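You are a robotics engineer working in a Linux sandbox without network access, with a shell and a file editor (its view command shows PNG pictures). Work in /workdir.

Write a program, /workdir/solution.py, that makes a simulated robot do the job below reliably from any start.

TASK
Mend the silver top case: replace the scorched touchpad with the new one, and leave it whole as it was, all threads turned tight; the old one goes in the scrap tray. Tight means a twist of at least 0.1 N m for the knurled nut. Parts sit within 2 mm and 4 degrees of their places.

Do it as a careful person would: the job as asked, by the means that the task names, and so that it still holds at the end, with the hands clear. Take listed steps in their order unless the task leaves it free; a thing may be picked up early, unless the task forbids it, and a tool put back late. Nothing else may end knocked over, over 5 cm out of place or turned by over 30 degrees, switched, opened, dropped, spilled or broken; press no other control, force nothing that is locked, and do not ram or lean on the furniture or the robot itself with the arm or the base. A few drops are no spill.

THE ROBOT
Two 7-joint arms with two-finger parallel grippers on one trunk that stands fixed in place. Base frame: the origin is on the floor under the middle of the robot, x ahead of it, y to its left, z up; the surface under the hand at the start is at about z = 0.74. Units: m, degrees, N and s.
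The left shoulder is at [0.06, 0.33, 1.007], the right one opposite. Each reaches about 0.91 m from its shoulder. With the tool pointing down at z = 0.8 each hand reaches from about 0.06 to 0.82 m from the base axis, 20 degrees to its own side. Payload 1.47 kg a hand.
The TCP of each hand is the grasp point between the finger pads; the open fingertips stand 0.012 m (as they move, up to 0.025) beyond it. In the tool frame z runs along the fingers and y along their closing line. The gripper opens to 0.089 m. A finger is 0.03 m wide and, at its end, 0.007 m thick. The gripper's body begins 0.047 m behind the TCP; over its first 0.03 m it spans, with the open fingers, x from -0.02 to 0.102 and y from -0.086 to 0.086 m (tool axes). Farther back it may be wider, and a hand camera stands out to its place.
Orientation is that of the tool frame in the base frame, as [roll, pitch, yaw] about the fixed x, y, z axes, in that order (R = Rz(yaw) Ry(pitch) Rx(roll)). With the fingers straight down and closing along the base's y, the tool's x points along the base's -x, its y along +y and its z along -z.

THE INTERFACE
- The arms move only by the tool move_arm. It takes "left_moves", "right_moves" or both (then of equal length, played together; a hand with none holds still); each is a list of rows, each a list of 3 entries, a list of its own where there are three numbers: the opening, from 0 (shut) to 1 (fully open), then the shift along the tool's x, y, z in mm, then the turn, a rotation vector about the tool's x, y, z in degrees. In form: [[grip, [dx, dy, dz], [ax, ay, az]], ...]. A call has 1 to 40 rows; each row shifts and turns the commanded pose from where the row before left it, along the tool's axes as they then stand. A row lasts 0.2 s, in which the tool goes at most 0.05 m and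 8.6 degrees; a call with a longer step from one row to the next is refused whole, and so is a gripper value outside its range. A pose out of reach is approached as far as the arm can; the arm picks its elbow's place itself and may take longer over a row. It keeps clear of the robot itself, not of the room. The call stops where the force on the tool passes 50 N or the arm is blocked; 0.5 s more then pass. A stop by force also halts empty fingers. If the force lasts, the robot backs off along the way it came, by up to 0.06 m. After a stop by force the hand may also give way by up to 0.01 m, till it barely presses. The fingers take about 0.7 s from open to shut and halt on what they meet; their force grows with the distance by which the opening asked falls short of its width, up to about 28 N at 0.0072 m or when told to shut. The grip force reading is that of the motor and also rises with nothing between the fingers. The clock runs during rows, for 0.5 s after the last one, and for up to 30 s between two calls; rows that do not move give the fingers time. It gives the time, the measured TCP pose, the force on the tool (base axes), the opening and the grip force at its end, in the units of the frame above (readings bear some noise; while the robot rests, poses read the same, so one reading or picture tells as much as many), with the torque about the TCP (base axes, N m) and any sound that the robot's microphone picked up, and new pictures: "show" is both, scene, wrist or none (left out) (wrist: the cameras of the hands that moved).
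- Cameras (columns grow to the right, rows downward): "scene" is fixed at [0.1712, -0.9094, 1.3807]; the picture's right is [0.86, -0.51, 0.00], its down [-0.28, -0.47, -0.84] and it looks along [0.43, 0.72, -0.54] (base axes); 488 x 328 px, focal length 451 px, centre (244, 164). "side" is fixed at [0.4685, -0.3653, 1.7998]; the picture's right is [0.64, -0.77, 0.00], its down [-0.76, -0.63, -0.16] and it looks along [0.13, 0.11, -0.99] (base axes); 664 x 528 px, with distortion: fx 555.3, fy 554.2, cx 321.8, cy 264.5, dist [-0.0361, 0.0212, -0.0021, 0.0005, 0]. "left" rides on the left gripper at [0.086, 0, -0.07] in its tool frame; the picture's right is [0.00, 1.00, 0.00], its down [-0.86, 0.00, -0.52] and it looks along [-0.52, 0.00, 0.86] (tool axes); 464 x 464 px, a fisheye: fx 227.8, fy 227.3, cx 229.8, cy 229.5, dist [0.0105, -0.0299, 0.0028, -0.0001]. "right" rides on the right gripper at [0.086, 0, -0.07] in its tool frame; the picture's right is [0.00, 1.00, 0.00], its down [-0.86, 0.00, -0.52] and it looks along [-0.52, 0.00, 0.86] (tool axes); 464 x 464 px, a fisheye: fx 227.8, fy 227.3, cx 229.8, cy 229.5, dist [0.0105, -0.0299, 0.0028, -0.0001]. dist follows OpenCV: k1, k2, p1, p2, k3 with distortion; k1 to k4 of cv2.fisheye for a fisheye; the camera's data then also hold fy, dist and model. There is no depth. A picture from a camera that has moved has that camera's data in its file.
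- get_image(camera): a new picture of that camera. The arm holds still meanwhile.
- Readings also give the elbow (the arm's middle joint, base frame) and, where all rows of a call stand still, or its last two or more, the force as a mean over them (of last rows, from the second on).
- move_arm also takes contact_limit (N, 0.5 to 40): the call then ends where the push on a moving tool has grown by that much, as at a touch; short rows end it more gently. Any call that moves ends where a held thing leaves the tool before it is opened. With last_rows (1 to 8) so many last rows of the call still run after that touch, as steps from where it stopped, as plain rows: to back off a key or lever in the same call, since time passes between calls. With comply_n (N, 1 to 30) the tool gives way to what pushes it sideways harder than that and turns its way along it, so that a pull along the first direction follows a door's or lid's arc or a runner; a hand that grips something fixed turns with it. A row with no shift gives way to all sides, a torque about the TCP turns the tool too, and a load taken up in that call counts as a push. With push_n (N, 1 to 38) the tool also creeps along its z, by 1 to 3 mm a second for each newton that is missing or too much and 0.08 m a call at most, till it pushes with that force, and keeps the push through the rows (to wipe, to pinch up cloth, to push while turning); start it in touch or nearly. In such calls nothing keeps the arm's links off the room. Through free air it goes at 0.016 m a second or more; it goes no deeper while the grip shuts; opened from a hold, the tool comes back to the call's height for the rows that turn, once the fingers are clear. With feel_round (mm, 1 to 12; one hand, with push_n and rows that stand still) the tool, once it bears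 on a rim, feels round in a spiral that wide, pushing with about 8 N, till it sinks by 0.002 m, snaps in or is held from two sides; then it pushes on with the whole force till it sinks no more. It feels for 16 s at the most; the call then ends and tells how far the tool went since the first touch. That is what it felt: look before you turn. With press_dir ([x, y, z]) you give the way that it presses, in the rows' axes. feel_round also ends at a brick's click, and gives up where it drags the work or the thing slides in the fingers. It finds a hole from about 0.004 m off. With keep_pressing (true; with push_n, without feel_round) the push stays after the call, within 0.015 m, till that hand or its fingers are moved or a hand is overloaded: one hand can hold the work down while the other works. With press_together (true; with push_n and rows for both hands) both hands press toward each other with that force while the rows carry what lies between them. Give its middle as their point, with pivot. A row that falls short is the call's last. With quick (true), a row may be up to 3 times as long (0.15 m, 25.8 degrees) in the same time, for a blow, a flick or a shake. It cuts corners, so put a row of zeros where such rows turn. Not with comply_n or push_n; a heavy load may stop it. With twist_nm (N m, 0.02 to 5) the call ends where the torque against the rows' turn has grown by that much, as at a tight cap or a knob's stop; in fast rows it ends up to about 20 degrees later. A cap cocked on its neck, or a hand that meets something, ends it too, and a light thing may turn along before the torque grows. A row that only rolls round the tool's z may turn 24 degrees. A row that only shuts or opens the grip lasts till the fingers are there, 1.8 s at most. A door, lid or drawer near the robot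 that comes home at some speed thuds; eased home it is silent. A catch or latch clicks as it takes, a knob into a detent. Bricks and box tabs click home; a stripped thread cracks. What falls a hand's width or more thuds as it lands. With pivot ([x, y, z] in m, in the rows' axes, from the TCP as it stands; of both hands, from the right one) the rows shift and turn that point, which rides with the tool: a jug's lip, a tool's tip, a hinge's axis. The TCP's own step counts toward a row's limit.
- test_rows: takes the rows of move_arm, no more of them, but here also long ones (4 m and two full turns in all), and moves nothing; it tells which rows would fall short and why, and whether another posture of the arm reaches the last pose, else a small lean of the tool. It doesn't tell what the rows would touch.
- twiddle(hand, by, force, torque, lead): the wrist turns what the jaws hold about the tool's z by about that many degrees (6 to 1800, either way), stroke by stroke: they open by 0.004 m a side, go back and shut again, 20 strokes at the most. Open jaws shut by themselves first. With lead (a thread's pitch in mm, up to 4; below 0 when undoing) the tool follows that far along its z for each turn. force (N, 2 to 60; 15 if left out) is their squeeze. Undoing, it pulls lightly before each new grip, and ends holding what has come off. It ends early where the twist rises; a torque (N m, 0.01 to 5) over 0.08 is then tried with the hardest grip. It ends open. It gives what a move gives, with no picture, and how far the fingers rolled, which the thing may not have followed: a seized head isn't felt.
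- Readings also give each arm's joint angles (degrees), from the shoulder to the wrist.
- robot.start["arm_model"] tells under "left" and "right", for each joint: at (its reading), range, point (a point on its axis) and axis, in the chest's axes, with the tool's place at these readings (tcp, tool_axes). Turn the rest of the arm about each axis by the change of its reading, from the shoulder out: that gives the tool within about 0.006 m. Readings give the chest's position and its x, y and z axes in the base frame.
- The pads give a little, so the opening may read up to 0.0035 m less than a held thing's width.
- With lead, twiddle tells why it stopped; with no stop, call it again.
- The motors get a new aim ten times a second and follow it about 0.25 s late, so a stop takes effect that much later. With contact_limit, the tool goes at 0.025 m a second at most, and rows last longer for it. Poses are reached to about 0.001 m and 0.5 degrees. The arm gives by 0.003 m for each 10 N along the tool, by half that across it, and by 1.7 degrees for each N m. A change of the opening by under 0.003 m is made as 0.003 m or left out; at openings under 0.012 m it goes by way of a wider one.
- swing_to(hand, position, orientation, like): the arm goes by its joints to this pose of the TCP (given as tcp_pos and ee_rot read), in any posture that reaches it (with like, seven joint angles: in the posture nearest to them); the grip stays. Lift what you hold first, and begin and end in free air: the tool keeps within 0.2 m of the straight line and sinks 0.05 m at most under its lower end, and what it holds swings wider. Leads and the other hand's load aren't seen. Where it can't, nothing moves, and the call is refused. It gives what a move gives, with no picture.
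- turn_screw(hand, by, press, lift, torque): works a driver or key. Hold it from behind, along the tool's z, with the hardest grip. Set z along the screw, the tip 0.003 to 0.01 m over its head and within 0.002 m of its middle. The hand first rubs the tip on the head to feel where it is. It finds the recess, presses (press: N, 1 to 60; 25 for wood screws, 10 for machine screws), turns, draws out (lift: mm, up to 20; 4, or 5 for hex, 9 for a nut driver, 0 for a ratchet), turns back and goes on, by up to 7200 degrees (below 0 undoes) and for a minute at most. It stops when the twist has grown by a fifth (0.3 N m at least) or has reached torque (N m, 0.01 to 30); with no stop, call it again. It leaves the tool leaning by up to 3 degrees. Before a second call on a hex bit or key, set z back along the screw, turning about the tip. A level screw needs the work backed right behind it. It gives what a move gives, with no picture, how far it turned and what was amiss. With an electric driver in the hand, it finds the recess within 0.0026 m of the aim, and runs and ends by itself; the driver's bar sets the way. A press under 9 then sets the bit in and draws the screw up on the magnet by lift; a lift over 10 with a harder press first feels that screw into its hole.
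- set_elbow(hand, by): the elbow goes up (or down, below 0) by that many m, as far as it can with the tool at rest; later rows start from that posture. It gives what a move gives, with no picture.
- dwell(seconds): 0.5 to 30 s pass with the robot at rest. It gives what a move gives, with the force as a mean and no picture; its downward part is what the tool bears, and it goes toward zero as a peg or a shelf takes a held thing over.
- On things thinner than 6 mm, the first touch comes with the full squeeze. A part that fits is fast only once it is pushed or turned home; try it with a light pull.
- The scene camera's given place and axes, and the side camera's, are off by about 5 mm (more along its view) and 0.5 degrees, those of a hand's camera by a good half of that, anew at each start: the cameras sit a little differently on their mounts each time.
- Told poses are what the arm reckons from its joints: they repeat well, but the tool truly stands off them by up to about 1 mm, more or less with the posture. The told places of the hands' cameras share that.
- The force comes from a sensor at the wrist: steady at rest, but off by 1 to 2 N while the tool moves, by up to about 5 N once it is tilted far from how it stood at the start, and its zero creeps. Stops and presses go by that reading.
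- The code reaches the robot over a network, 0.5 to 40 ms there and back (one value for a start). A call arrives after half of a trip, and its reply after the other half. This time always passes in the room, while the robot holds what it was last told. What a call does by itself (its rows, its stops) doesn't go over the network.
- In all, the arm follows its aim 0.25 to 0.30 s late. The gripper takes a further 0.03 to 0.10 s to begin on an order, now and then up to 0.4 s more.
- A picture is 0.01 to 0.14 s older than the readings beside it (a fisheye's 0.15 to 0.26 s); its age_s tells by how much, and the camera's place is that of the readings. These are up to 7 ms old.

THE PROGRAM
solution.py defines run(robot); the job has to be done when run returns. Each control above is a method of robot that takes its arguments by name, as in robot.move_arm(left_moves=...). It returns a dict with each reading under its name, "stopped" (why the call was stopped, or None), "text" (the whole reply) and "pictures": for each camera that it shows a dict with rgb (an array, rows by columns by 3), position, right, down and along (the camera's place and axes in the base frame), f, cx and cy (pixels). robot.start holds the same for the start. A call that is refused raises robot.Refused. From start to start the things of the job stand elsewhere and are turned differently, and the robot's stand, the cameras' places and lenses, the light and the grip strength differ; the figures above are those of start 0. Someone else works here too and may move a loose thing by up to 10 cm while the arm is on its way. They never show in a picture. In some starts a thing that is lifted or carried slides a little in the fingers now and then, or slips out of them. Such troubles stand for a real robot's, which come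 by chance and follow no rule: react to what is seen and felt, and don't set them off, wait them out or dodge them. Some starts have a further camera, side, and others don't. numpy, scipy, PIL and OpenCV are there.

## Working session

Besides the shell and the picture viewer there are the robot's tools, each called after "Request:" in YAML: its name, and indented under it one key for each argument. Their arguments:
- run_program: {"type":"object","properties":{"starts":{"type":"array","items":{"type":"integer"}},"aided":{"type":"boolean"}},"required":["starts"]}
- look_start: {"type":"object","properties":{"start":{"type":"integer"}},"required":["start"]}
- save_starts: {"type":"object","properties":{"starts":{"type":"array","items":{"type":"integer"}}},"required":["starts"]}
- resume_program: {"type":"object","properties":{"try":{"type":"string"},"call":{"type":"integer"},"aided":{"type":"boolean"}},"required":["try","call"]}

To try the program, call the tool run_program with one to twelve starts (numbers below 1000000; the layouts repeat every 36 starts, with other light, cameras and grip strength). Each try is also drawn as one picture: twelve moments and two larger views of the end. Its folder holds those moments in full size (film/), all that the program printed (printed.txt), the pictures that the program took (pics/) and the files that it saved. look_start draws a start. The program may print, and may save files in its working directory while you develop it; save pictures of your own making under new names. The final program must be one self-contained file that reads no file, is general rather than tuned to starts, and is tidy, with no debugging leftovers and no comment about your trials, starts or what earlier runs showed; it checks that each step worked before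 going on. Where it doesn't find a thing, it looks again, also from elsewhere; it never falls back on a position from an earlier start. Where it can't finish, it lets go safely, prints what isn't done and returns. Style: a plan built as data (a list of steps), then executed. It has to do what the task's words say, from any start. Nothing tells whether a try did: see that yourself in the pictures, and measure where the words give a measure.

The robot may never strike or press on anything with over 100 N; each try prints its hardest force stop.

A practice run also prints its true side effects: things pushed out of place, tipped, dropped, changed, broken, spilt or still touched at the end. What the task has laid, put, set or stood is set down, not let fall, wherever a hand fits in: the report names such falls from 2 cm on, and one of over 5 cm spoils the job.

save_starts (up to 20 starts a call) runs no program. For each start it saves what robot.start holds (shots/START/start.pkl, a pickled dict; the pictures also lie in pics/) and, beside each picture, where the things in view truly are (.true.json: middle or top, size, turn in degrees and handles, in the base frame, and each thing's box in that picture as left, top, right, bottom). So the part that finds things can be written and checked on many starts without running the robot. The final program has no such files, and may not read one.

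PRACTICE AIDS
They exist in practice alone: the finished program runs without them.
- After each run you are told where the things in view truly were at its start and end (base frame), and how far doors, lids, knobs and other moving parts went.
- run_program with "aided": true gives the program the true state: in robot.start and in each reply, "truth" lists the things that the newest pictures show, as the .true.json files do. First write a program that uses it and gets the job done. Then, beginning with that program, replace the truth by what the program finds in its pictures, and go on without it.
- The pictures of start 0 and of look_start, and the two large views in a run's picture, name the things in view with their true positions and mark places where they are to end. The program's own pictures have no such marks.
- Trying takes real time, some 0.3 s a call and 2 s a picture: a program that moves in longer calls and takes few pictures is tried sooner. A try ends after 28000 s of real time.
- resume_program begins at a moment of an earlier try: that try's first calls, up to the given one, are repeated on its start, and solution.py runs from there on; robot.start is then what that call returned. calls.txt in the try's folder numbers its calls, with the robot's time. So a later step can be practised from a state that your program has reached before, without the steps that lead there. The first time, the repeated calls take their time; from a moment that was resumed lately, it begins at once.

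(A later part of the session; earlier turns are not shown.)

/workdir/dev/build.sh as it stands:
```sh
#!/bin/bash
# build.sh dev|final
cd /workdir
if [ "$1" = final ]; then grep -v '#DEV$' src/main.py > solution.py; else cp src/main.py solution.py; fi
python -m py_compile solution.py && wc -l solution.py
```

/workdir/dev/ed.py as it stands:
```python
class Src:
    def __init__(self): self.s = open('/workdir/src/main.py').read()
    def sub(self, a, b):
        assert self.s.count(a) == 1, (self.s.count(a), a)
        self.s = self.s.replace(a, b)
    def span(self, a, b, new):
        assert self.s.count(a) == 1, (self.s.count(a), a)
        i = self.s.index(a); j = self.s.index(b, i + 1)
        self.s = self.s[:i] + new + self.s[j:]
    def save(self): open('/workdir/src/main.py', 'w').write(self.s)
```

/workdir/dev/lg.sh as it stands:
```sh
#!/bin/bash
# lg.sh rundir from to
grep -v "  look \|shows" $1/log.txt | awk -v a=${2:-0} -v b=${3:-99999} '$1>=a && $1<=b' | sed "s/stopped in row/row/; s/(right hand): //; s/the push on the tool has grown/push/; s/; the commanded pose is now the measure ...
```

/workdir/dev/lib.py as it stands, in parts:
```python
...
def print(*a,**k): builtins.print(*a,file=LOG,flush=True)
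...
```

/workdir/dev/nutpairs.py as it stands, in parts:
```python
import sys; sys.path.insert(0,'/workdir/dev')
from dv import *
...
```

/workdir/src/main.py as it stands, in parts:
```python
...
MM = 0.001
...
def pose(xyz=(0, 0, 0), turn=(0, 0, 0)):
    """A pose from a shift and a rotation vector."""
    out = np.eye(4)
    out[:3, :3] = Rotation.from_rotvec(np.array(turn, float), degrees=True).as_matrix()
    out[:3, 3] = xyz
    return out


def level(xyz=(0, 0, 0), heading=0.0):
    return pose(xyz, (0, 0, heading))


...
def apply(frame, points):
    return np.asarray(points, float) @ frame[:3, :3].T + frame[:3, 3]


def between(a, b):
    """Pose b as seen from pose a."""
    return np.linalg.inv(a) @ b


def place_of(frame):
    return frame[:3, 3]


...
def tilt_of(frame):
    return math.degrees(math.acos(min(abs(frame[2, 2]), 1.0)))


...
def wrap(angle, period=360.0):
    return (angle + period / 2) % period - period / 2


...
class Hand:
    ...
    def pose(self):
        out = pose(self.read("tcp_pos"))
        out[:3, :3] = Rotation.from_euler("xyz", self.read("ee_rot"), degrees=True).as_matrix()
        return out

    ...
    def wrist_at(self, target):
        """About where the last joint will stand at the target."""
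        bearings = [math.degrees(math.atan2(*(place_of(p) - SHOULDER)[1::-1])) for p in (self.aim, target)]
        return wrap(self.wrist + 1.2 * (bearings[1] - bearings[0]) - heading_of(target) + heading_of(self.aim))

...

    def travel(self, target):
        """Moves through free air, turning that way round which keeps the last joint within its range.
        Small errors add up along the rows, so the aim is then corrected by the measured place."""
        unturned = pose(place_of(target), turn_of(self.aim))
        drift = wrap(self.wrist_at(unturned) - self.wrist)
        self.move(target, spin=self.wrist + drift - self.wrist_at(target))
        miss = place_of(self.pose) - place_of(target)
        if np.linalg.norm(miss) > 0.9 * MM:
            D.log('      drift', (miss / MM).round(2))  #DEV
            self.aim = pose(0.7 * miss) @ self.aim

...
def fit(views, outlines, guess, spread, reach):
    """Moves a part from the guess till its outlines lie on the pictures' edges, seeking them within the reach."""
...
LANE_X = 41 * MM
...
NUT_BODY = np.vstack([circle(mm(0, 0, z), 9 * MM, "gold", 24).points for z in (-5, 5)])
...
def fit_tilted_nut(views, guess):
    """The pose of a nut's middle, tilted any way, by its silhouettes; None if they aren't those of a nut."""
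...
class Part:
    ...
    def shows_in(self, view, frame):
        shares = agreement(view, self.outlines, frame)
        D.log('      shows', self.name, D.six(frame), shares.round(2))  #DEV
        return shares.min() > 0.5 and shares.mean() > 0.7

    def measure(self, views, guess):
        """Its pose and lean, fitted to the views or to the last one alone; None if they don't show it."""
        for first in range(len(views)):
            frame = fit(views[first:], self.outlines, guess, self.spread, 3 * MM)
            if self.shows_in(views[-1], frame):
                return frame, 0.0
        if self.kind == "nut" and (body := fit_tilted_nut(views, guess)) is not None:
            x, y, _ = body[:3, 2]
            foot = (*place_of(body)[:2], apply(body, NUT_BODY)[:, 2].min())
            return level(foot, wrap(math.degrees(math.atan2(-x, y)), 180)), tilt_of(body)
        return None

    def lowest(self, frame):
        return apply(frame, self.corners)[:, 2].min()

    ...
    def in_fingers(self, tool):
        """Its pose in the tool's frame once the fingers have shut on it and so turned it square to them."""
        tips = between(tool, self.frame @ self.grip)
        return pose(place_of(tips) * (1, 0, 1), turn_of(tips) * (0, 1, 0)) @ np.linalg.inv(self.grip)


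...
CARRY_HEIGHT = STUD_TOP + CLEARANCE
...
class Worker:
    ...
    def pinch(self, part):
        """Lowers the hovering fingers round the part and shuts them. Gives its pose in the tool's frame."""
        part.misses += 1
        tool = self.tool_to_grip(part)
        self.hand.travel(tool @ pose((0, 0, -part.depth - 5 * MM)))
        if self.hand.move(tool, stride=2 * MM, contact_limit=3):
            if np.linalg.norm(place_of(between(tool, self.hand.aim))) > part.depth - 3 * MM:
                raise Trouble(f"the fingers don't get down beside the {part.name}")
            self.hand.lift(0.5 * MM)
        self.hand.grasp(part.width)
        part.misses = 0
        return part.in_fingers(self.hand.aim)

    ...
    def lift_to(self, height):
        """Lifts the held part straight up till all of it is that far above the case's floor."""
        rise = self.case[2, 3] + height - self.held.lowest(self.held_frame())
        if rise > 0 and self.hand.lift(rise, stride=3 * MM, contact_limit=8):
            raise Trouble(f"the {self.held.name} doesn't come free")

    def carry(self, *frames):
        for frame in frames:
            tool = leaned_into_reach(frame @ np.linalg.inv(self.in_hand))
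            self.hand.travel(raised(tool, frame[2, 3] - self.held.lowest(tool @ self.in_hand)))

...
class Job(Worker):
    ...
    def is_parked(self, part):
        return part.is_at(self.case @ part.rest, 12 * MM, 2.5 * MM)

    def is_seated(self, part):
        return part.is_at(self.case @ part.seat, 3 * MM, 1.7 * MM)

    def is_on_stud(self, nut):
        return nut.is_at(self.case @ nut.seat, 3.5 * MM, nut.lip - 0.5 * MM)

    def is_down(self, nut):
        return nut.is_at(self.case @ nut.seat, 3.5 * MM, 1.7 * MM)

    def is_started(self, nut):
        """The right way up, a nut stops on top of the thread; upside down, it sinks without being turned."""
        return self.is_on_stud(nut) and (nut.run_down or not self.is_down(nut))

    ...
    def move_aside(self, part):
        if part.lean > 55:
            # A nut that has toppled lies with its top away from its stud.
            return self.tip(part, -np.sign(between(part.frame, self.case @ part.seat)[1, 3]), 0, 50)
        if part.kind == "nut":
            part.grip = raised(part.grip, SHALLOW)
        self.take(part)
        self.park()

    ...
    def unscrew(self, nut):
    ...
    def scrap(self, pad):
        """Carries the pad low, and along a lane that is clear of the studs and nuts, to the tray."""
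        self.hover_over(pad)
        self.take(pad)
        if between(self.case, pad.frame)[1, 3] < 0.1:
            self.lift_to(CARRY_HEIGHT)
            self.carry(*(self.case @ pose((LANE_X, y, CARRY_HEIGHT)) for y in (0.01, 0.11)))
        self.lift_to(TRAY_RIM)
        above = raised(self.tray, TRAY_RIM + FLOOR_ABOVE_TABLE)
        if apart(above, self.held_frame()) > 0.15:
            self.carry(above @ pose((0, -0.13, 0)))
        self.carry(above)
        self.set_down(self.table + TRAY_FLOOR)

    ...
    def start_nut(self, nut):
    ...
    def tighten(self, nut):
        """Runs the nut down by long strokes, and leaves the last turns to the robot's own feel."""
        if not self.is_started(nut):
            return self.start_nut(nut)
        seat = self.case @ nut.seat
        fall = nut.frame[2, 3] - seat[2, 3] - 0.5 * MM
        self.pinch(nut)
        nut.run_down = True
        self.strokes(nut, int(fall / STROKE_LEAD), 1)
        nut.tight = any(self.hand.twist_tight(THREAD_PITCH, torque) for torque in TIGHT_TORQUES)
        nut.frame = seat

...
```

```bash
cd /workdir; dev/lg.sh runs/025_start105 670 850 230 | grep -v "drift\|mv " | sed 's/\[(.*lean/lean/'; grep -h "calib \[" runs/02[05]*/log.txt
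```

```text
 673.3 FOUND bracket [555.31 -301.19 751.64 0.06 0.00 -0.48] in case [0.10 0.76 3.71 0.06 0.00 -0.22] lean 0
 673.3 is_at bracket 0.76 [-0.37 -0.21 -0.37 -0.21]
 673.3 STEP start the right nut on its stud 0
 678.9 FOUND right nut [555.53 -416.94 747.37 -0.00 0.00 -0.00] in case [0.85 -114.99 -0.56 -0.00 0.00 0.26] lean 0
 678.9 is_at right nut 44.99 [-6.06]
 678.9 is_at right nut 44.99 [-6.06]
 678.9 is_at right nut 0.85 [-0.56]
 686.5 held right nut in case [0.21 -71.16 16.51 -0.02 0.17 0.23] slid [0.28 -1.46 -0.00 0.00 -0.00 -0.00] [0.5 1. ]
 689.5 INJECT right nut [0.08 -70.01 14.87 0.20 -0.00 -0.24] w 0.0176 [('knurled nut', [-0.0, 0.117, 0.004], 79.0, 0, [0.747, 0.758]), ('knurled nut', [-0.0, -0.068, 0.015], 107.0, 0, [0.757, 0.768])]
 689.5 TROUBLE start the right nut on its stud injected
 695.5 INJECT right nut [-0.10 -114.76 15.47 0.10 0.00 0.26] w 0.0 [('knurled nut', [-0.0, 0.117, 0.004], 79.0, 0, [0.747, 0.758]), ('knurled nut', [-0.001, -0.104, 0.004], 103.0, 0, [0.747, 0.758])]
 697.3 STEP start the right nut on its stud 1
 702.1 FOUND right nut [554.73 -407.33 747.28 -0.00 0.00 0.00] in case [0.00 -105.38 -0.65 -0.00 0.00 0.26] lean 0
 702.1 is_at right nut 35.38 [-6.15]
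 702.1 is_at right nut 35.38 [-6.15]
 702.1 is_at right nut 9.62 [-0.65]
 709.5 held right nut in case [0.04 -71.87 14.85 -0.23 -0.16 -0.12] slid [0.50 -1.80 -0.00 0.00 -0.00 -0.00] [0.58 0.92]
 711.6 held right nut in case [-0.16 -69.74 15.50 0.12 0.23 -0.11] slid [0.04 -0.29 -0.00 0.00 0.00 -0.00] [0.58 1. ]
 718.5 held right nut in case [1.48 -67.68 9.13 0.25 -0.00 118.31] slid [-0.17 -0.09 -0.00 0.00 -0.00 -0.00] [1. 1.]
 718.5 is_at right nut 2.32 [3.63]
 719.5 STEP start the right nut on its stud 2
 730.7 FOUND right nut [554.69 -370.72 757.56 -0.00 -0.00 -0.00] in case [-0.21 -68.77 9.63 -0.00 -0.00 0.26] lean 0
 730.7 is_at right nut 1.23 [4.13]
 730.7 is_at right nut 1.23 [4.13]
 730.7 STEP start the left nut on its stud 0
 736.1 FOUND left nut [557.89 -183.28 748.32 -0.00 -0.00 -0.00] in case [2.14 118.68 0.39 -0.00 -0.00 0.26] lean 0
 736.1 is_at left nut 48.68 [-5.11]
 736.1 is_at left nut 48.68 [-5.11]
 736.1 is_at left nut 3.68 [0.39]
 743.7 held left nut in case [-0.36 69.09 15.11 -0.28 -0.11 -0.23] slid [0.58 -1.16 -0.00 0.00 0.00 -0.00] [0.58 1. ]
 745.7 held left nut in case [0.10 69.68 14.99 0.06 0.21 -0.23] slid [-0.29 -0.21 -0.00 0.00 0.00 -0.00] [0.58 1. ]
 750.0 INJECT left nut [-0.25 69.72 10.17 0.10 0.20 -0.14] w 0.0176 [('knurled nut', [-0.0, 0.072, 0.015], 78.0, 0, [0.757, 0.768]), ('knurled nut', [-0.001, -0.068, 0.015], -138.0, 0, [0.757, 0.768])]
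 750.0 TROUBLE start the left nut on its stud injected
 754.9 INJECT left nut [0.30 114.73 15.88 -0.10 -0.10 0.16] w 0.0 [('knurled nut', [0.001, 0.106, 0.004], 71.0, 0, [0.747, 0.758]), ('knurled nut', [-0.001, -0.068, 0.015], -138.0, 0, [0.757, 0.768])]
 756.9 STEP start the left nut on its stud 1
 762.7 FOUND left nut [556.44 -197.26 748.11 -0.00 0.00 0.00] in case [0.75 104.70 0.19 -0.00 0.00 0.26] lean 0
 762.7 is_at left nut 34.7 [-5.31]
 762.7 is_at left nut 34.7 [-5.31]
 762.7 is_at left nut 10.3 [0.19]
 771.6 INJECT left nut [-0.29 70.50 16.28 -0.10 -0.10 -0.24] w 0.0 [('knurled nut', [-0.0, 0.1, 0.004], 79.0, 0, [0.747, 0.758]), ('knurled nut', [-0.001, -0.068, 0.015], -138.0, 0, [0.757, 0.768])]
 771.6 TROUBLE start the left nut on its stud injected
 773.4 STEP start the left nut on its stud 2
 778.5 FOUND left nut [556.16 -203.56 747.93 -0.00 -0.00 0.00] in case [0.49 98.39 0.01 -0.00 -0.00 0.26] lean 0
 778.5 is_at left nut 28.39 [-5.49]
 778.5 is_at left nut 28.39 [-5.49]
 778.5 is_at left nut 16.61 [0.01]
 789.3 STEP start the left nut on its stud 3
 795.8 FOUND left nut [556.56 -186.86 748.43 -0.00 0.00 -0.00] in case [0.82 115.09 0.51 -0.00 0.00 0.26] lean 0
 795.8 is_at left nut 45.09 [-4.99]
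 795.8 is_at left nut 45.09 [-4.99]
 795.8 is_at left nut 0.82 [0.51]
 804.0 held left nut in case [-0.16 69.82 15.75 0.15 0.11 0.19] slid [0.30 0.11 -0.00 0.00 -0.00 -0.00] [0.5 1. ]
 810.6 held left nut in case [0.60 68.55 13.56 0.02 -0.09 132.25] slid [-0.02 -0.26 -0.00 0.00 -0.00 -0.00] [1. 1.]
 810.6 is_at left nut 1.45 [8.06]
 819.7 held left nut in case [-0.02 69.96 15.91 -0.01 -0.09 0.14] slid [0.09 0.39 -0.00 0.00 -0.00 -0.00] [0.5 1. ]
 826.7 held left nut in case [-0.14 70.08 10.97 0.07 -0.57 133.46] slid [-0.05 -0.44 -0.00 0.00 -0.00 -0.00] [1. 1.]
 826.7 is_at left nut 0.14 [5.47]
 828.1 STEP start the left nut on its stud 4
 840.6 FOUND left nut [555.41 -231.91 757.20 0.00 -0.00 -0.00] in case [-0.12 70.04 9.28 0.00 -0.00 0.26] lean 0
 840.6 is_at left nut 0.12 [3.78]
 840.6 is_at left nut 0.12 [3.78]
 840.6 STEP take the hand away 0
  50.8    calib [ 1.5   0.39 -3.62  0.35  0.22  0.06  1.35 -0.36 -0.    0.   -0.    0.03] [504.69 -249.57 751.03 0.00 -0.00 0.15] [0.27, 0.3, 0.37, 0.38, 0.33]
  38.6    calib [ 1.35 -0.01  0.63  0.48  0.26 -0.04  0.62 -0.59  0.    0.   -0.    0.13] [554.48 -298.23 750.82 0.00 -0.00 0.16] [0.32, 0.4, 0.37, 0.53, 0.49]
  38.2    calib [-0.32  1.5   5.66  0.5   0.14 -0.05 -1.33 -0.71  0.   -0.    0.    0.2 ] [503.49 -400.95 750.80 -0.00 0.00 -0.04] [0.33, 0.45, 0.35, 0.58, 0.46]
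  38.3    calib [ 2.14 -1.24  1.23 -0.06  0.26  0.11  0.65 -1.08  0.   -0.   -0.    0.1 ] [554.38 -299.68 750.88 -0.00 0.00 0.04] [0.35, 0.29, 0.32, 0.45, 0.33]
  46.8    calib [-1.31  1.03 -1.12  0.08  0.04 -0.   -0.33  0.46 -0.   -0.    0.   -0.03] [554.31 -299.66 750.89 -0.00 0.00 0.15] [0.26, 0.47, 0.37, 0.54, 0.48]
  40.0    calib [ 0.46 -1.56  2.43  0.4   0.53 -0.16  0.61 -0.28  0.    0.   -0.    0.37] [554.55 -301.60 751.92 0.00 -0.00 -0.15] [0.4, 0.28, 0.42, 0.31, 0.35]
  38.6    calib [-0.3   0.59  1.24  0.28  0.23 -0.06 -0.24 -0.15  0.    0.   -0.    0.28] [504.19 -399.33 750.67 0.00 -0.00 0.18] [0.56, 0.56, 0.6, 0.7, 0.7]
  43.9    calib [ 1.53  1.21 -2.31 -0.11  0.03  0.11  0.29 -0.7  -0.   -0.   -0.   -0.06] [503.99 -250.98 750.46 -0.00 -0.00 0.03] [0.33, 0.24, 0.35, 0.31, 0.37]
```

```bash
cd /workdir; for r in runs/02[05]_*; do echo $r; grep "held .* nut" $r/log.txt | awk '{print $1,$3,$7,$8,$9,$12,"slid",$14,$15}' | tr '\n' ';' | cut -c1-700; echo; done
```

```text
runs/020_start100
420.0 right [-0.03 -71.53 15.79 0.81] slid [0.52 -1.23;422.0 right [-0.02 -69.60 15.28 -0.23] slid [-0.21 0.08;424.0 right [-0.05 -69.46 15.28 -0.22] slid [0.07 0.04;431.6 right [0.67 -69.50 9.64 127.70] slid [0.04 -0.28;456.2 left [1.23 70.38 15.76 0.70] slid [0.65 0.23;458.2 left [-0.17 69.01 16.08 0.04] slid [-0.15 -0.03;460.2 left [-0.27 70.45 15.28 0.04] slid [-0.00 0.02;467.7 left [-0.12 70.40 10.24 141.06] slid [0.01 -0.30;

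runs/020_start101
460.5 right [-0.48 -70.47 15.03 0.83] slid [0.61 -0.04;462.5 right [-0.27 -68.75 15.54 0.32] slid [0.01 0.13;464.4 right [-0.22 -70.19 15.72 -0.18] slid [-0.02 0.04;471.2 right [0.30 -69.85 9.67 112.21] slid [-0.06 -0.37;495.7 left [0.17 70.14 16.28 0.71] slid [0.34 0.01;502.6 left [0.42 70.19 10.14 127.82] slid [0.21 -0.51;

runs/020_start102
462.4 right [-0.37 -71.07 15.19 0.83] slid [0.60 -0.80;464.4 right [0.63 -69.42 15.94 0.31] slid [0.22 0.23;466.4 right [-0.52 -70.30 15.86 -0.19] slid [-0.24 -0.16;474.7 right [0.64 -69.10 9.42 96.02] slid [-0.36 -0.14;499.3 left [0.90 69.80 15.63 0.77] slid [0.60 -0.19;501.3 left [0.50 70.78 15.84 0.26] slid [-0.03 -0.00;503.3 left [0.22 69.12 16.06 -0.27] slid [0.06 0.01;511.0 left [-0.07 70.30 10.41 113.75] slid [-0.20 -0.10;

runs/020_start103
450.8 right [-0.86 -70.37 16.12 -0.09] slid [-0.19 -0.85;452.8 right [0.38 -69.74 15.65 -0.10] slid [0.05 -0.12;460.0 right [1.41 -69.27 9.50 115.95] slid [-0.12 -0.53;484.7 left [-0.88 68.90 14.88 -0.30] slid [-0.53 -0.85;486.7 left [0.03 70.06 15.78 0.22] slid [0.23 -0.14;493.7 left [1.42 71.61 8.23 131.68] slid [0.04 -0.44;

runs/025_start104

runs/025_start105
686.5 right [0.21 -71.16 16.51 0.23] slid [0.28 -1.46;709.5 right [0.04 -71.87 14.85 -0.12] slid [0.50 -1.80;711.6 right [-0.16 -69.74 15.50 -0.11] slid [0.04 -0.29;718.5 right [1.48 -67.68 9.13 118.31] slid [-0.17 -0.09;743.7 left [-0.36 69.09 15.11 -0.23] slid [0.58 -1.16;745.7 left [0.10 69.68 14.99 -0.23] slid [-0.29 -0.21;804.0 left [-0.16 69.82 15.75 0.19] slid [0.30 0.11;810.6 left [0.60 68.55 13.56 132.25] slid [-0.02 -0.26;819.7 left [-0.02 69.96 15.91 0.14] slid [0.09 0.39;826.7 left [-0.14 70.08 10.97 133.46] slid [-0.05 -0.44;

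runs/025_start106
520.7 right [0.68 -70.80 14.99 -0.04] slid [0.63 -0.25;605.5 left [0.74 69.69 15.41 0.01] slid [0.73 -0.95;607.6 left [-0.07 70.58 15.71 0.01] slid [0.04 -0.01;609.6 left [-0.31 69.83 15.93 -0.00] slid [0.01 -0.03;616.6 left [0.05 70.31 10.46 122.74] slid [-0.12 -0.27;

runs/025_start107
671.8 right [0.44 -70.31 15.96 -0.10] slid [0.25 0.14;673.9 right [-0.56 -69.80 14.94 -0.11] slid [-0.24 -0.10;675.9 right [0.36 -70.61 15.56 -0.11] slid [-0.00 0.01;683.4 right [0.20 -69.70 9.66 135.12] slid [0.15 -0.48;758.2 left [0.24 69.60 15.54 0.08] slid [0.12 -0.44;765.1 left [0.20 70.04 9.74 146.79] slid [0.09 -0.39;
```

```bash
cd /workdir; cat > /tmp/e.py <<'E'
import sys; sys.path.insert(0,'/workdir/dev')
from ed import Src
S=Src()
S.span('''        """Its pose and lean, fitted''','''    def lowest''','''        """Its pose and lean, fitted to the views or to the last one alone; None if they don't show it."""
        frame = fit(views, self.outlines, guess, self.spread, 3 * MM)
        if self.shows_in(views[-1], frame):
            return frame, 0.0
        if self.kind == "nut" and (body := fit_tilted_nut(views, guess)) is not None:
            x, y, _ = body[:3, 2]
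            foot = (*place_of(body)[:2], apply(body, NUT_BODY)[:, 2].min())
            return level(foot, wrap(math.degrees(math.atan2(-x, y)), 180)), tilt_of(body)
        return self.measure(views[1:], guess) if len(views) > 1 else None

''')
S.sub('if part.lean > 55:','if part.lean > 65:')
S.sub('''    def travel(self, target):''','''    def travel(self, target, **options):''')
S.sub('''spin=self.wrist + drift - self.wrist_at(target))''','''spin=self.wrist + drift - self.wrist_at(target), **options)''')
S.sub('''self.held.lowest(tool @ self.in_hand)))''','''self.held.lowest(tool @ self.in_hand)), stride=0.015)''')
S.sub('return part.in_fingers(self.hand.aim)','return part.in_fingers(self.hand.pose)')
S.sub('''        if between(self.case, pad.frame)[1, 3] < 0.1:
            self.lift_to(CARRY_HEIGHT)
            self.carry(*(self.case @ pose((LANE_X, y, CARRY_HEIGHT)) for y in (0.01, 0.11)))
''','''        along = between(self.case, pad.frame)[1, 3]
        if along < 0.1:
            self.lift_to(CARRY_HEIGHT)
            self.carry(*(self.case @ pose((LANE_X, y, CARRY_HEIGHT)) for y in (along + 0.01, 0.11)))
''')
S.sub('''part.rest, 12 * MM, 2.5 * MM)''','''part.rest, 12 * MM, 4 * MM)''')
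S.sub('''part.seat, 3 * MM, 1.7 * MM)''','''part.seat, 3 * MM, 0.6 * part.lip)''')
S.sub('''3.5 * MM, nut.lip - 0.5 * MM)''','''3.5 * MM, nut.lip)''')
S.sub('''nut.seat, 3.5 * MM, 1.7 * MM)''','''nut.seat, 3.5 * MM, 2.2 * MM)''')
S.sub('''        if not self.is_started(nut):
            return self.start_nut(nut)
        seat =''','''        jammed, nut.tight = nut.tight, False
        if jammed:
            return self.unscrew(nut)
        if not self.is_started(nut):
            return self.start_nut(nut)
        seat =''')
S.save()
E
python /tmp/e.py; dev/build.sh dev; grep -h "is_at new touchpad" runs/02[05]*/log.txt | awk '$5<5' | cut -c1-100
```

```text
1155 solution.py
 343.9    is_at new touchpad 0.12 [-0.44  0.01 -0.54 -0.09]
 351.0    is_at new touchpad 0.16 [-0.92  0.06 -0.43  0.54]
 402.9    is_at new touchpad 0.28 [ 0.61 -0.07  0.36 -0.32]
 409.3    is_at new touchpad 0.2 [-1.02 -0.12 -0.75  0.15]
 389.0    is_at new touchpad 0.16 [ 0.01  0.08 -0.07  0.01]
 399.4    is_at new touchpad 0.37 [-0.05  0.65 -0.55  0.16]
 376.2    is_at new touchpad 0.3 [-0.65 -0.07 -0.53  0.05]
 382.7    is_at new touchpad 0.4 [-0.99  0.12 -0.29  0.82]
 626.6    is_at new touchpad 0.35 [1.11 1.02 1.48 1.39]
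 633.5    is_at new touchpad 0.43 [-0.84 -0.19 -0.3   0.35]
 462.0    is_at new touchpad 0.4 [-0.46  0.65 -0.5   0.61]
 468.8    is_at new touchpad 0.46 [-0.17  0.62  0.04  0.83]
 569.3    is_at new touchpad 0.34 [0.39 1.7  0.3  1.6 ]
 576.0    is_at new touchpad 0.58 [-0.72 -0.15  0.09  0.66]
```

Request:
run_program:
  starts: [104,108,109,110,111,112]
  aided: true

```text
start 104: the program ran to its end; ended at 813 s after 708 calls; force stops 0; side effects: none; picture: runs/026_start104/film.png
truly, at the start (base frame, m): new touchpad middle [0.67, -0.62, 0.746], turned -90.0 degrees; touchpad bracket middle [0.554, -0.3, 0.756], turned -90.0 degrees; knurled nut middle [0.554, -0.23, 0.758], turned -90.0 degrees; knurled nut middle [0.554, -0.37, 0.758], turned -90.0 degrees; scorched touchpad middle [0.57, -0.3, 0.753], turned -90.0 degrees; scrap tray top [0.69, 0.01, 0.744], turned -90.0 degrees; pink foam rest middle [0.565, -0.575, 0.745], turned -90.0 degrees
truly, at the end (base frame, m): new touchpad middle [0.57, -0.299, 0.753], turned -90.0 degrees; touchpad bracket middle [0.553, -0.299, 0.756], turned -90.0 degrees; knurled nut middle [0.553, -0.23, 0.763], turned -82.0 degrees; knurled nut middle [0.553, -0.37, 0.762], turned 4.0 degrees; scorched touchpad middle [0.692, 0.013, 0.75], turned -90.0 degrees; scrap tray top [0.69, 0.01, 0.744], turned -90.0 degrees; silver top case middle [0.639, -0.3, 0.752], turned -90.0 degrees; scrap tray middle [0.69, 0.01, 0.752], turned -90.0 degrees; touchpad leaflet middle [0.899, -0.355, 0.873], turned -86.0 degrees; pink foam rest middle [0.565, -0.575, 0.745], turned -90.0 degrees
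take off the right nut: injected
take off the left nut: injected
take off the bracket: the part slipped out of the fingers
put the scorched touchpad in the scrap tray: injected
put the scorched touchpad in the scrap tray: injected
fit the new touchpad: injected
fit the new touchpad: injected
start the right nut on its stud: injected
start the left nut on its stud: injected
start the left nut on its stud: injected
start the left nut on its stud: injected
start the left nut on its stud: the left nut doesn't go into its place
ALL DONE

start 108: the program ran to its end; ended at 878 s after 797 calls; force stops 0; side effects: none; picture: runs/026_start108/film.png
truly, at the start (base frame, m): new touchpad middle [0.668, -0.532, 0.746], turned 76.0 degrees; touchpad bracket middle [0.504, -0.25, 0.756], turned -90.0 degrees; knurled nut middle [0.504, -0.18, 0.758], turned -90.0 degrees; knurled nut middle [0.504, -0.32, 0.758], turned -90.0 degrees; scorched touchpad middle [0.52, -0.25, 0.753], turned -90.0 degrees; scrap tray top [0.64, 0.06, 0.744], turned -90.0 degrees; scrap tray middle [0.64, 0.06, 0.752], turned -90.0 degrees; pink foam rest middle [0.515, -0.525, 0.745], turned -90.0 degrees; silver top case middle [0.59, -0.25, 0.752], turned -90.0 degrees
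truly, at the end (base frame, m): new touchpad middle [0.521, -0.25, 0.753], turned -90.0 degrees; touchpad bracket middle [0.505, -0.25, 0.756], turned -90.0 degrees; knurled nut middle [0.505, -0.18, 0.762], turned -81.0 degrees; knurled nut middle [0.505, -0.32, 0.763], turned -133.0 degrees; scorched touchpad middle [0.642, 0.059, 0.75], turned -90.0 degrees; scrap tray top [0.64, 0.06, 0.744], turned -90.0 degrees; silver top case middle [0.591, -0.25, 0.752], turned -90.0 degrees; scrap tray middle [0.64, 0.06, 0.752], turned -90.0 degrees; touchpad leaflet middle [0.865, -0.322, 0.873], turned -89.0 degrees; pink foam rest middle [0.515, -0.525, 0.745], turned -90.0 degrees
take off the right nut: injected
take off the right nut: injected
take off the left nut: injected
take off the left nut: injected
take off the bracket: injected
put the scorched touchpad in the scrap tray: injected
put the scorched touchpad in the scrap tray: injected
put the scorched touchpad in the scrap tray: injected
fit the new touchpad: injected
fit the new touchpad: the part slipped out of the fingers
fit the new touchpad: the part slipped out of the fingers
fit the new touchpad: injected
fit the bracket: injected
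fit the bracket: injected
fit the bracket: injected
start the right nut on its stud: injected
start the left nut on its stud: injected
start the left nut on its stud: injected
ALL DONE

start 109: the program ran to its end; ended at 674 s after 595 calls; force stops 0; side effects: none; picture: runs/026_start109/film.png
truly, at the start (base frame, m): new touchpad middle [0.51, -0.613, 0.754], turned -20.0 degrees; touchpad bracket middle [0.554, -0.3, 0.756], turned -90.0 degrees; knurled nut middle [0.554, -0.23, 0.758], turned -90.0 degrees; knurled nut middle [0.554, -0.37, 0.758], turned -90.0 degrees; scorched touchpad middle [0.57, -0.3, 0.753], turned -90.0 degrees; scrap tray top [0.69, 0.01, 0.744], turned -90.0 degrees; pink foam rest middle [0.472, -0.612, 0.745], turned -57.0 degrees; silver top case middle [0.64, -0.3, 0.752], turned -90.0 degrees; scrap tray middle [0.69, 0.01, 0.752], turned -90.0 degrees
truly, at the end (base frame, m): new touchpad middle [0.57, -0.3, 0.753], turned -90.0 degrees; touchpad bracket middle [0.554, -0.299, 0.756], turned -90.0 degrees; knurled nut middle [0.554, -0.23, 0.762], turned 28.0 degrees; knurled nut middle [0.554, -0.37, 0.762], turned -85.0 degrees; scorched touchpad middle [0.691, 0.011, 0.75], turned -90.0 degrees; scrap tray top [0.69, 0.01, 0.744], turned -90.0 degrees; silver top case middle [0.64, -0.3, 0.752], turned -90.0 degrees; scrap tray middle [0.69, 0.01, 0.752], turned -90.0 degrees; touchpad leaflet middle [0.902, -0.358, 0.873], turned -93.0 degrees; pink foam rest middle [0.472, -0.612, 0.745], turned -57.0 degrees
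take off the left nut: injected
take off the left nut: injected
take off the bracket: injected
take off the bracket: injected
put the scorched touchpad in the scrap tray: injected
fit the new touchpad: injected
fit the bracket: injected
fit the bracket: injected
fit the bracket: injected
start the right nut on its stud: injected
start the right nut on its stud: injected
start the right nut on its stud: injected
ALL DONE

start 110: the program ran to its end; ended at 619 s after 536 calls; force stops 0; side effects: none; picture: runs/026_start110/film.png
truly, at the start (base frame, m): new touchpad middle [0.438, -0.545, 0.753], turned -53.0 degrees; touchpad bracket middle [0.504, -0.25, 0.756], turned -90.0 degrees; knurled nut middle [0.504, -0.18, 0.758], turned -90.0 degrees; knurled nut middle [0.504, -0.32, 0.758], turned -90.0 degrees; scorched touchpad middle [0.52, -0.25, 0.753], turned -90.0 degrees; scrap tray top [0.64, 0.06, 0.744], turned -90.0 degrees; scrap tray middle [0.64, 0.06, 0.752], turned -90.0 degrees; pink foam rest middle [0.476, -0.545, 0.745], turned -65.0 degrees; silver top case middle [0.59, -0.25, 0.752], turned -90.0 degrees
truly, at the end (base frame, m): new touchpad middle [0.521, -0.25, 0.753], turned -90.0 degrees; touchpad bracket middle [0.505, -0.25, 0.756], turned -90.0 degrees; knurled nut middle [0.505, -0.179, 0.763], turned 135.0 degrees; knurled nut middle [0.505, -0.319, 0.762], turned -130.0 degrees; scorched touchpad middle [0.64, 0.05, 0.75], turned -89.0 degrees; scrap tray top [0.64, 0.06, 0.744], turned -90.0 degrees; silver top case middle [0.591, -0.249, 0.752], turned -90.0 degrees; scrap tray middle [0.64, 0.06, 0.752], turned -90.0 degrees; touchpad leaflet middle [0.851, -0.304, 0.873], turned -91.0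 degrees; pink foam rest middle [0.476, -0.545, 0.745], turned -65.0 degrees
take off the left nut: injected
take off the bracket: injected
put the scorched touchpad in the scrap tray: injected
put the scorched touchpad in the scrap tray: injected
fit the bracket: injected
fit the bracket: injected
fit the bracket: injected
start the left nut on its stud: injected
start the left nut on its stud: injected
start the left nut on its stud: injected
ALL DONE

start 111: the program ran to its end; ended at 641 s after 554 calls; force stops 0; side effects: none; picture: runs/026_start111/film.png
truly, at the start (base frame, m): new touchpad middle [0.469, -0.606, 0.746], turned 35.0 degrees; touchpad bracket middle [0.554, -0.3, 0.756], turned -90.0 degrees; knurled nut middle [0.554, -0.23, 0.758], turned -90.0 degrees; knurled nut middle [0.554, -0.37, 0.758], turned -90.0 degrees; scorched touchpad middle [0.57, -0.3, 0.753], turned -90.0 degrees; scrap tray top [0.69, 0.01, 0.744], turned -90.0 degrees; scrap tray middle [0.69, 0.01, 0.752], turned -90.0 degrees; pink foam rest middle [0.565, -0.575, 0.745], turned -90.0 degrees; silver top case middle [0.64, -0.3, 0.752], turned -90.0 degrees
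truly, at the end (base frame, m): new touchpad middle [0.57, -0.3, 0.753], turned -90.0 degrees; touchpad bracket middle [0.554, -0.299, 0.756], turned -90.0 degrees; knurled nut middle [0.554, -0.229, 0.762], turned -85.0 degrees; knurled nut middle [0.554, -0.369, 0.763], turned 169.0 degrees; scorched touchpad middle [0.69, 0.009, 0.75], turned -92.0 degrees; scrap tray top [0.69, 0.01, 0.744], turned -90.0 degrees; silver top case middle [0.64, -0.299, 0.752], turned -90.0 degrees; scrap tray middle [0.69, 0.01, 0.752], turned -90.0 degrees; touchpad leaflet middle [0.892, -0.27, 0.873], turned -95.0 degrees; pink foam rest middle [0.565, -0.575, 0.745], turned -90.0 degrees
take off the right nut: injected
take off the right nut: the fingers don't get down beside the right nut
take off the bracket: injected
take off the bracket: injected
put the scorched touchpad in the scrap tray: injected
put the scorched touchpad in the scrap tray: injected
put the scorched touchpad in the scrap tray: injected
fit the new touchpad: injected
start the right nut on its stud: injected
start the right nut on its stud: injected
start the right nut on its stud: injected
ALL DONE

start 112: the program ran to its end; ended at 949 s after 854 calls; force stops 0; side effects: none; picture: runs/026_start112/film.png
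truly, at the start (base frame, m): new touchpad middle [0.492, -0.519, 0.746], turned -108.0 degrees; touchpad bracket middle [0.604, -0.3, 0.756], turned -90.0 degrees; knurled nut middle [0.604, -0.23, 0.758], turned -90.0 degrees; knurled nut middle [0.604, -0.37, 0.758], turned -90.0 degrees; scorched touchpad middle [0.62, -0.3, 0.753], turned -90.0 degrees; scrap tray top [0.74, 0.01, 0.744], turned -90.0 degrees; pink foam rest middle [0.615, -0.575, 0.745], turned -90.0 degrees; scrap tray middle [0.74, 0.01, 0.752], turned -90.0 degrees; silver top case middle [0.69, -0.3, 0.752], turned -90.0 degrees
truly, at the end (base frame, m): new touchpad middle [0.62, -0.299, 0.753], turned -90.0 degrees; touchpad bracket middle [0.604, -0.299, 0.756], turned -90.0 degrees; knurled nut middle [0.604, -0.23, 0.762], turned -159.0 degrees; knurled nut middle [0.604, -0.37, 0.762], turned -137.0 degrees; scorched touchpad middle [0.739, 0.02, 0.75], turned -89.0 degrees; scrap tray top [0.74, 0.011, 0.744], turned -90.0 degrees; silver top case middle [0.69, -0.3, 0.752], turned -90.0 degrees; scrap tray middle [0.74, 0.011, 0.752], turned -90.0 degrees; touchpad leaflet middle [0.952, -0.242, 0.873], turned -88.0 degrees; pink foam rest middle [0.615, -0.575, 0.745], turned -90.0 degrees
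take off the right nut: injected
take off the left nut: injected
take off the bracket: injected
put the scorched touchpad in the scrap tray: injected
put the scorched touchpad in the scrap tray: injected
put the scorched touchpad in the scrap tray: injected
fit the new touchpad: injected
fit the new touchpad: injected
fit the new touchpad: injected
fit the bracket: injected
fit the bracket: injected
start the right nut on its stud: injected
start the right nut on its stud: injected
start the right nut on its stud: injected
start the left nut on its stud: injected
start the left nut on its stud: injected
start the left nut on its stud: injected
start the left nut on its stud: the left nut doesn't sit right in the fingers
ALL DONE
```

```bash
cd /workdir; for r in runs/026_*; do echo $r $(grep "STEP" $r/log.txt | awk '{n=$NF; $1="";$2="";$NF=""; m[$0]=n} END{for(k in m) if(m[k]>2) printf "%s=%d;",k,m[k]}'); done; t=$(grep "doesn't go into" runs/026_start104/log.txt | awk '{print $1}'); dev/lg.sh runs/026_start104 $(python -c "print($t-125)") 999 200 | grep -v "drift\|mv \|is_at"| sed 's/knurled nut/nut/g'
```

```text
runs/026_start104 start the left nut on its stud =5; put the scorched touchpad in the scrap tray =3; fit the new touchpad =3; start the right nut on its stud =3;
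runs/026_start108 start the left nut on its stud =4; put the scorched touchpad in the scrap tray =4; fit the new touchpad =5; fit the bracket =5; take off the right nut =3;
runs/026_start109 start the right nut on its stud =4; fit the bracket =5;
runs/026_start110 start the left nut on its stud =3; fit the bracket =5;
runs/026_start111 put the scorched touchpad in the scrap tray =3; start the right nut on its stud =3; take off the bracket =3; take off the right nut =3;
runs/026_start112 start the left nut on its stud =6; put the scorched touchpad in the scrap tray =4; fit the new touchpad =4; start the right nut on its stud =4; fit the bracket =5;
 678.7 INJECT left nut [0.11 114.89 15.32 -0.00 0.30 0.08] w 0.0 [('nut', [0.0, 0.114, 0.005], 134.0, 0, [0.747, 0.758]), ('nut', [-0.001, -0.07, 0.015], 4.0, 0, [0.757, 0.768])]
 678.7 TROUBLE start the left nut on its stud injected
 680.5 STEP start the left nut on its stud 4
 685.4 FOUND left nut [555.23 -184.40 747.48 -0.00 -0.00 0.00] in case [0.59 114.56 0.30 -0.00 -0.00 -0.02] [([0.555, -0.185, 0.752], 134.0, 0), ([0.554, -0.369, 0.762], 4.0, 0)] lean 0
 693.1 held left nut in case [-0.68 73.30 14.97 -0.01 0.05 -0.10] slid [-0.21 3.16 -0.00 0.00 0.00 -0.00] [0.42 1. ]
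 695.1 held left nut in case [-0.10 69.99 16.36 0.01 0.09 -0.08] slid [0.03 0.05 -0.00 0.00 -0.00 -0.00] [0.42 1. ]
 701.3 held left nut in case [-1.84 67.16 14.17 -0.36 -0.76 127.03] slid [0.50 -0.91 -0.00 0.00 0.00 0.00] [0.83 1. ]
 709.4 held left nut in case [-0.09 71.50 15.51 0.46 -0.34 0.16] slid [-0.08 0.35 -0.00 0.00 -0.00 -0.00] [0.5 1. ]
 711.5 held left nut in case [1.09 67.81 16.15 -0.53 0.02 -0.33] slid [0.01 0.08 -0.00 0.00 -0.00 -0.00] [0.5 1. ]
 713.6 held left nut in case [-0.12 69.42 16.42 0.11 0.28 -0.31] slid [0.01 -0.07 -0.00 0.00 -0.00 -0.00] [0.5 1. ]
 720.7 held left nut in case [-2.29 66.68 13.84 -0.34 -0.37 127.24] slid [-0.06 -0.26 -0.00 0.00 0.00 -0.00] [1. 1.]
 728.8 held left nut in case [0.54 71.29 14.97 0.27 -0.23 0.17] slid [-0.06 0.25 -0.00 0.00 0.00 -0.00] [0.45 1. ]
 730.9 held left nut in case [0.79 67.63 16.37 -0.20 -0.07 -0.35] slid [-0.02 0.04 -0.00 0.00 0.00 -0.00] [0.45 1. ]
 733.0 held left nut in case [1.16 69.05 16.26 -0.19 -0.09 -0.32] slid [-0.00 -0.01 -0.00 0.00 0.00 -0.00] [0.45 1. ]
 740.0 held left nut in case [-1.88 66.93 13.97 0.03 -0.66 126.98] slid [0.09 -0.24 -0.00 0.00 0.00 -0.00] [1. 1.]
 748.2 held left nut in case [0.39 71.74 15.60 0.53 -0.07 -0.14] slid [-0.09 0.40 -0.00 0.00 0.00 -0.00] [0.45 1. ]
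 750.3 held left nut in case [0.08 66.97 16.41 -0.57 -0.25 -0.16] slid [0.01 0.00 -0.00 0.00 0.00 -0.00] [0.45 1. ]
 752.4 held left nut in case [0.02 68.01 16.42 0.03 -0.00 -0.11] slid [-0.00 0.02 -0.00 0.00 0.00 -0.00] [0.45 1. ]
 759.4 held left nut in case [-2.92 66.74 14.26 0.06 -0.40 127.80] slid [0.05 -0.25 -0.00 0.00 -0.00 -0.00] [0.73 1. ]
 767.5 held left nut in case [-0.16 71.91 15.78 0.41 -0.08 0.18] slid [-0.09 0.30 -0.00 0.00 0.00 -0.00] [0.45 1. ]
 769.6 held left nut in case [1.76 66.70 16.37 -0.20 -0.40 -0.27] slid [0.14 0.05 -0.00 0.00 -0.00 -0.00] [0.5 1. ]
 771.7 held left nut in case [0.18 69.19 16.41 -0.03 0.07 -0.27] slid [-0.09 -0.10 -0.00 0.00 0.00 -0.00] [0.45 1. ]
 778.7 held left nut in case [-2.20 66.75 14.02 -0.09 -0.37 127.51] slid [-0.01 -0.09 -0.00 0.00 0.00 0.00] [0.73 1. ]
 786.8 held left nut in case [0.42 71.85 15.66 0.36 -0.28 -0.25] slid [-0.05 0.27 -0.00 0.00 0.00 -0.00] [0.45 1. ]
 788.9 held left nut in case [0.85 64.78 16.52 -0.10 0.15 -0.04] slid [0.03 0.03 -0.00 0.00 0.00 -0.00] [0.45 1. ]
 791.0 held left nut in case [-0.15 67.43 16.66 -0.13 0.11 -0.04] slid [0.03 -0.02 -0.00 0.00 0.00 -0.00] [0.45 1. ]
 798.2 held left nut in case [-1.05 64.27 16.61 -0.25 -0.48 127.24] slid [-0.02 -0.32 -0.00 0.00 0.00 -0.00] [0.64 1. ]
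 798.2 TROUBLE start the left nut on its stud the left nut doesn't go into its place
 807.1 STEP start the left nut on its stud 5
 812.0 FOUND left nut [553.80 -228.54 758.56 -0.00 -0.00 0.00] in case [-0.85 70.41 11.38 -0.00 -0.00 -0.02] [([0.553, -0.23, 0.763], -82.0, 0), ([0.553, -0.37, 0.762], 4.0, 0)] lean 0
 812.0 STEP take the hand away 0
```

```bash
cd /workdir; t=$(grep "sit right" runs/026_start112/log.txt | awk '{print $1}'); dev/lg.sh runs/026_start112 $(python -c "print($t-70)") 9999 230 | grep -v "drift\|mv \|is_at"| sed 's/knurled nut/nut/g'; echo; dev/lg.sh runs/026_start111 120 190 230 | grep -v "drift\|is_at"| sed 's/knurled nut/nut/g'
```

```text
 839.2 INJECT left nut [-0.32 81.89 14.81 0.00 -0.30 0.03] w 0.0 [('nut', [0.0, 0.1, 0.005], 62.0, 0, [0.747, 0.758]), ('nut', [0.0, -0.068, 0.015], -137.0, 0, [0.757, 0.768])]
 839.2 TROUBLE start the left nut on its stud injected
 841.2 STEP start the left nut on its stud 1
 846.2 FOUND left nut [604.27 -201.90 746.78 -0.00 -0.00 -0.00] in case [0.03 99.30 -0.71 -0.00 -0.00 0.23] [([0.604, -0.201, 0.752], 62.0, 0), ([0.604, -0.369, 0.762], -137.0, 0)] lean 0
 853.2 INJECT left nut [-0.10 99.10 7.89 -0.00 0.10 0.13] w 0.0 [('nut', [-0.001, 0.1, 0.005], 63.0, 0, [0.747, 0.758]), ('nut', [0.0, -0.068, 0.015], -137.0, 0, [0.757, 0.768])]
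 853.2 TROUBLE start the left nut on its stud injected
 855.2 STEP start the left nut on its stud 2
 860.2 FOUND left nut [603.84 -201.95 747.17 -0.00 -0.00 -0.00] in case [-0.40 99.25 -0.32 -0.00 -0.00 0.23] [([0.603, -0.201, 0.752], 63.0, 0), ([0.604, -0.369, 0.762], -137.0, 0)] lean 0
 868.2 INJECT left nut [-0.09 99.05 15.28 -0.00 0.10 0.13] w 0.0 [('nut', [-0.001, 0.1, 0.005], 66.0, 0, [0.747, 0.758]), ('nut', [0.0, -0.068, 0.015], -137.0, 0, [0.757, 0.768])]
 868.2 TROUBLE start the left nut on its stud injected
 870.2 STEP start the left nut on its stud 3
 875.0 FOUND left nut [603.60 -202.03 747.34 -0.00 -0.00 -0.00] in case [-0.64 99.17 -0.15 -0.00 -0.00 0.23] [([0.603, -0.201, 0.752], 66.0, 0), ([0.604, -0.369, 0.762], -137.0, 0)] lean 0
 886.6 STEP start the left nut on its stud 4
 892.2 FOUND left nut [604.37 -186.76 747.13 -0.00 -0.00 -0.00] in case [0.07 114.44 -0.36 -0.00 -0.00 0.23] [([0.604, -0.186, 0.752], 66.0, 0), ([0.604, -0.369, 0.762], -137.0, 0)] lean 0
 900.0 held left nut in case [-0.27 69.24 15.33 0.05 -0.13 0.31] slid [-0.54 -0.66 -0.00 0.00 -0.00 -0.00] [0.58 0.75]
 902.1 held left nut in case [-0.37 69.57 15.62 -0.41 0.08 -0.20] slid [0.02 -0.01 -0.00 0.00 -0.00 -0.00] [0.58 0.67]
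 904.1 held left nut in case [0.09 70.49 15.56 0.03 -0.15 -0.20] slid [-0.01 0.18 -0.00 0.00 0.00 -0.00] [0.5 0.67]
 904.1 TROUBLE start the left nut on its stud the left nut doesn't sit right in the fingers
 910.7 STEP start the left nut on its stud 5
 915.6 FOUND left nut [604.57 -185.96 747.24 -0.00 -0.00 -0.00] in case [0.27 115.24 -0.25 -0.00 -0.00 0.23] [([0.604, -0.185, 0.752], 67.0, 0), ([0.604, -0.369, 0.762], -137.0, 0)] lean 0
 923.6 held left nut in case [-0.82 69.72 15.88 0.03 -0.03 0.35] slid [-0.38 -0.64 -0.00 0.00 0.00 -0.00] [0.46 1. ]
 925.6 held left nut in case [0.44 69.41 16.18 0.02 -0.05 -0.16] slid [0.00 -0.00 -0.00 0.00 0.00 -0.00] [0.54 1. ]
 927.7 held left nut in case [0.41 70.49 15.70 0.01 -0.02 -0.15] slid [0.00 0.00 -0.00 0.00 0.00 -0.00] [0.54 1. ]
 935.4 held left nut in case [1.00 71.37 9.28 0.05 0.55 133.44] slid [-0.00 -0.37 -0.00 0.00 0.00 -0.00] [1. 1.]
 936.4 STEP start the left nut on its stud 6
 947.3 FOUND left nut [604.39 -230.33 756.97 0.00 -0.00 -0.00] in case [0.26 70.87 9.48 0.00 -0.00 0.23] [([0.604, -0.23, 0.762], -159.0, 0), ([0.604, -0.37, 0.762], -137.0, 0)] lean 0
 947.3 STEP take the hand away 0

 124.0 INJECT right nut [-0.11 -94.16 15.82 -0.07 -0.12 30.91] w 0.0 [('nut', [-0.001, 0.07, 0.011], -90.0, 0, [0.753, 0.764]), ('nut', [-0.001, -0.089, 0.009], -159.0, 25, [0.746, 0.766])]
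 124.0 TROUBLE take off the right nut injected
 126.0 STEP take off the right nut 1
 131.1 body [552.83 -386.86 755.35 -33.82 -39.97 2.03] 52 0.53
 131.1 FOUND right nut [552.83 -386.86 745.18 0.00 0.00 50.86] in case [-0.88 -87.94 -1.99 -0.00 0.00 51.07] [([0.553, -0.229, 0.758], -90.0, 0), ([0.553, -0.388, 0.756], -159.0, 25)] lean 52
 134.7 mv 7 {cl 3} F [-0.1 -0.2 0.4] T [0.01, -0.01, 0.0] w 0.0258 z 0.7848 j7 -140.9 row 5 the force on the tool changed by as much as was asked; the commanded pose now lies on the row's line, as far along as the tool go
 134.7 TROUBLE take off the right nut the fingers don't get down beside the right nut
 135.5 STEP take off the right nut 2
 141.2 body [553.13 -386.83 755.80 19.98 -0.44 -0.21] 20 0.48
 141.2 FOUND right nut [553.13 -386.83 748.03 0.00 0.00 -1.37] in case [-0.58 -87.92 0.85 -0.00 -0.00 -1.16] [([0.553, -0.229, 0.758], -90.0, 0), ([0.553, -0.388, 0.756], -159.0, 25)] lean 20
 150.6 mv 17 {cl 2.0} F [ 0. -0.2 0. ] T [0.02, -0.02, 0.0] w 0.018 z 0.7801 j7 -95.9 row 6 the force on the tool changed by as much as was asked; the commanded pose now lies on the row's line, as far along as the tool go
 151.6 STEP take off the right nut 3
 157.0 FOUND right nut [554.24 -411.74 746.43 -0.00 0.00 -0.00] in case [0.62 -112.82 -0.75 -0.00 0.00 0.21] [([0.553, -0.229, 0.758], -90.0, 0), ([0.554, -0.413, 0.752], -159.0, 0)] lean 0
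 157.0 STEP take off the left nut 0
 162.2 FOUND left nut [553.17 -228.27 752.26 0.00 -0.00 -0.00] in case [-1.12 70.65 5.09 -0.00 -0.00 0.21] [([0.553, -0.229, 0.758], -90.0, 0), ([0.554, -0.413, 0.752], -159.0, 0)] lean 0
 173.8 mv 13 {} F [ 0. -4. 2.3] T [0.03, 0.02, 0.01] w 0.0177 z 0.7822 j7 -148.3 
 183.0 mv 13 {} F [ 0.1 -3.8 1.7] T [-0.09, 0.02, 0.01] w 0.0177 z 0.7825 j7 -155.0 
```

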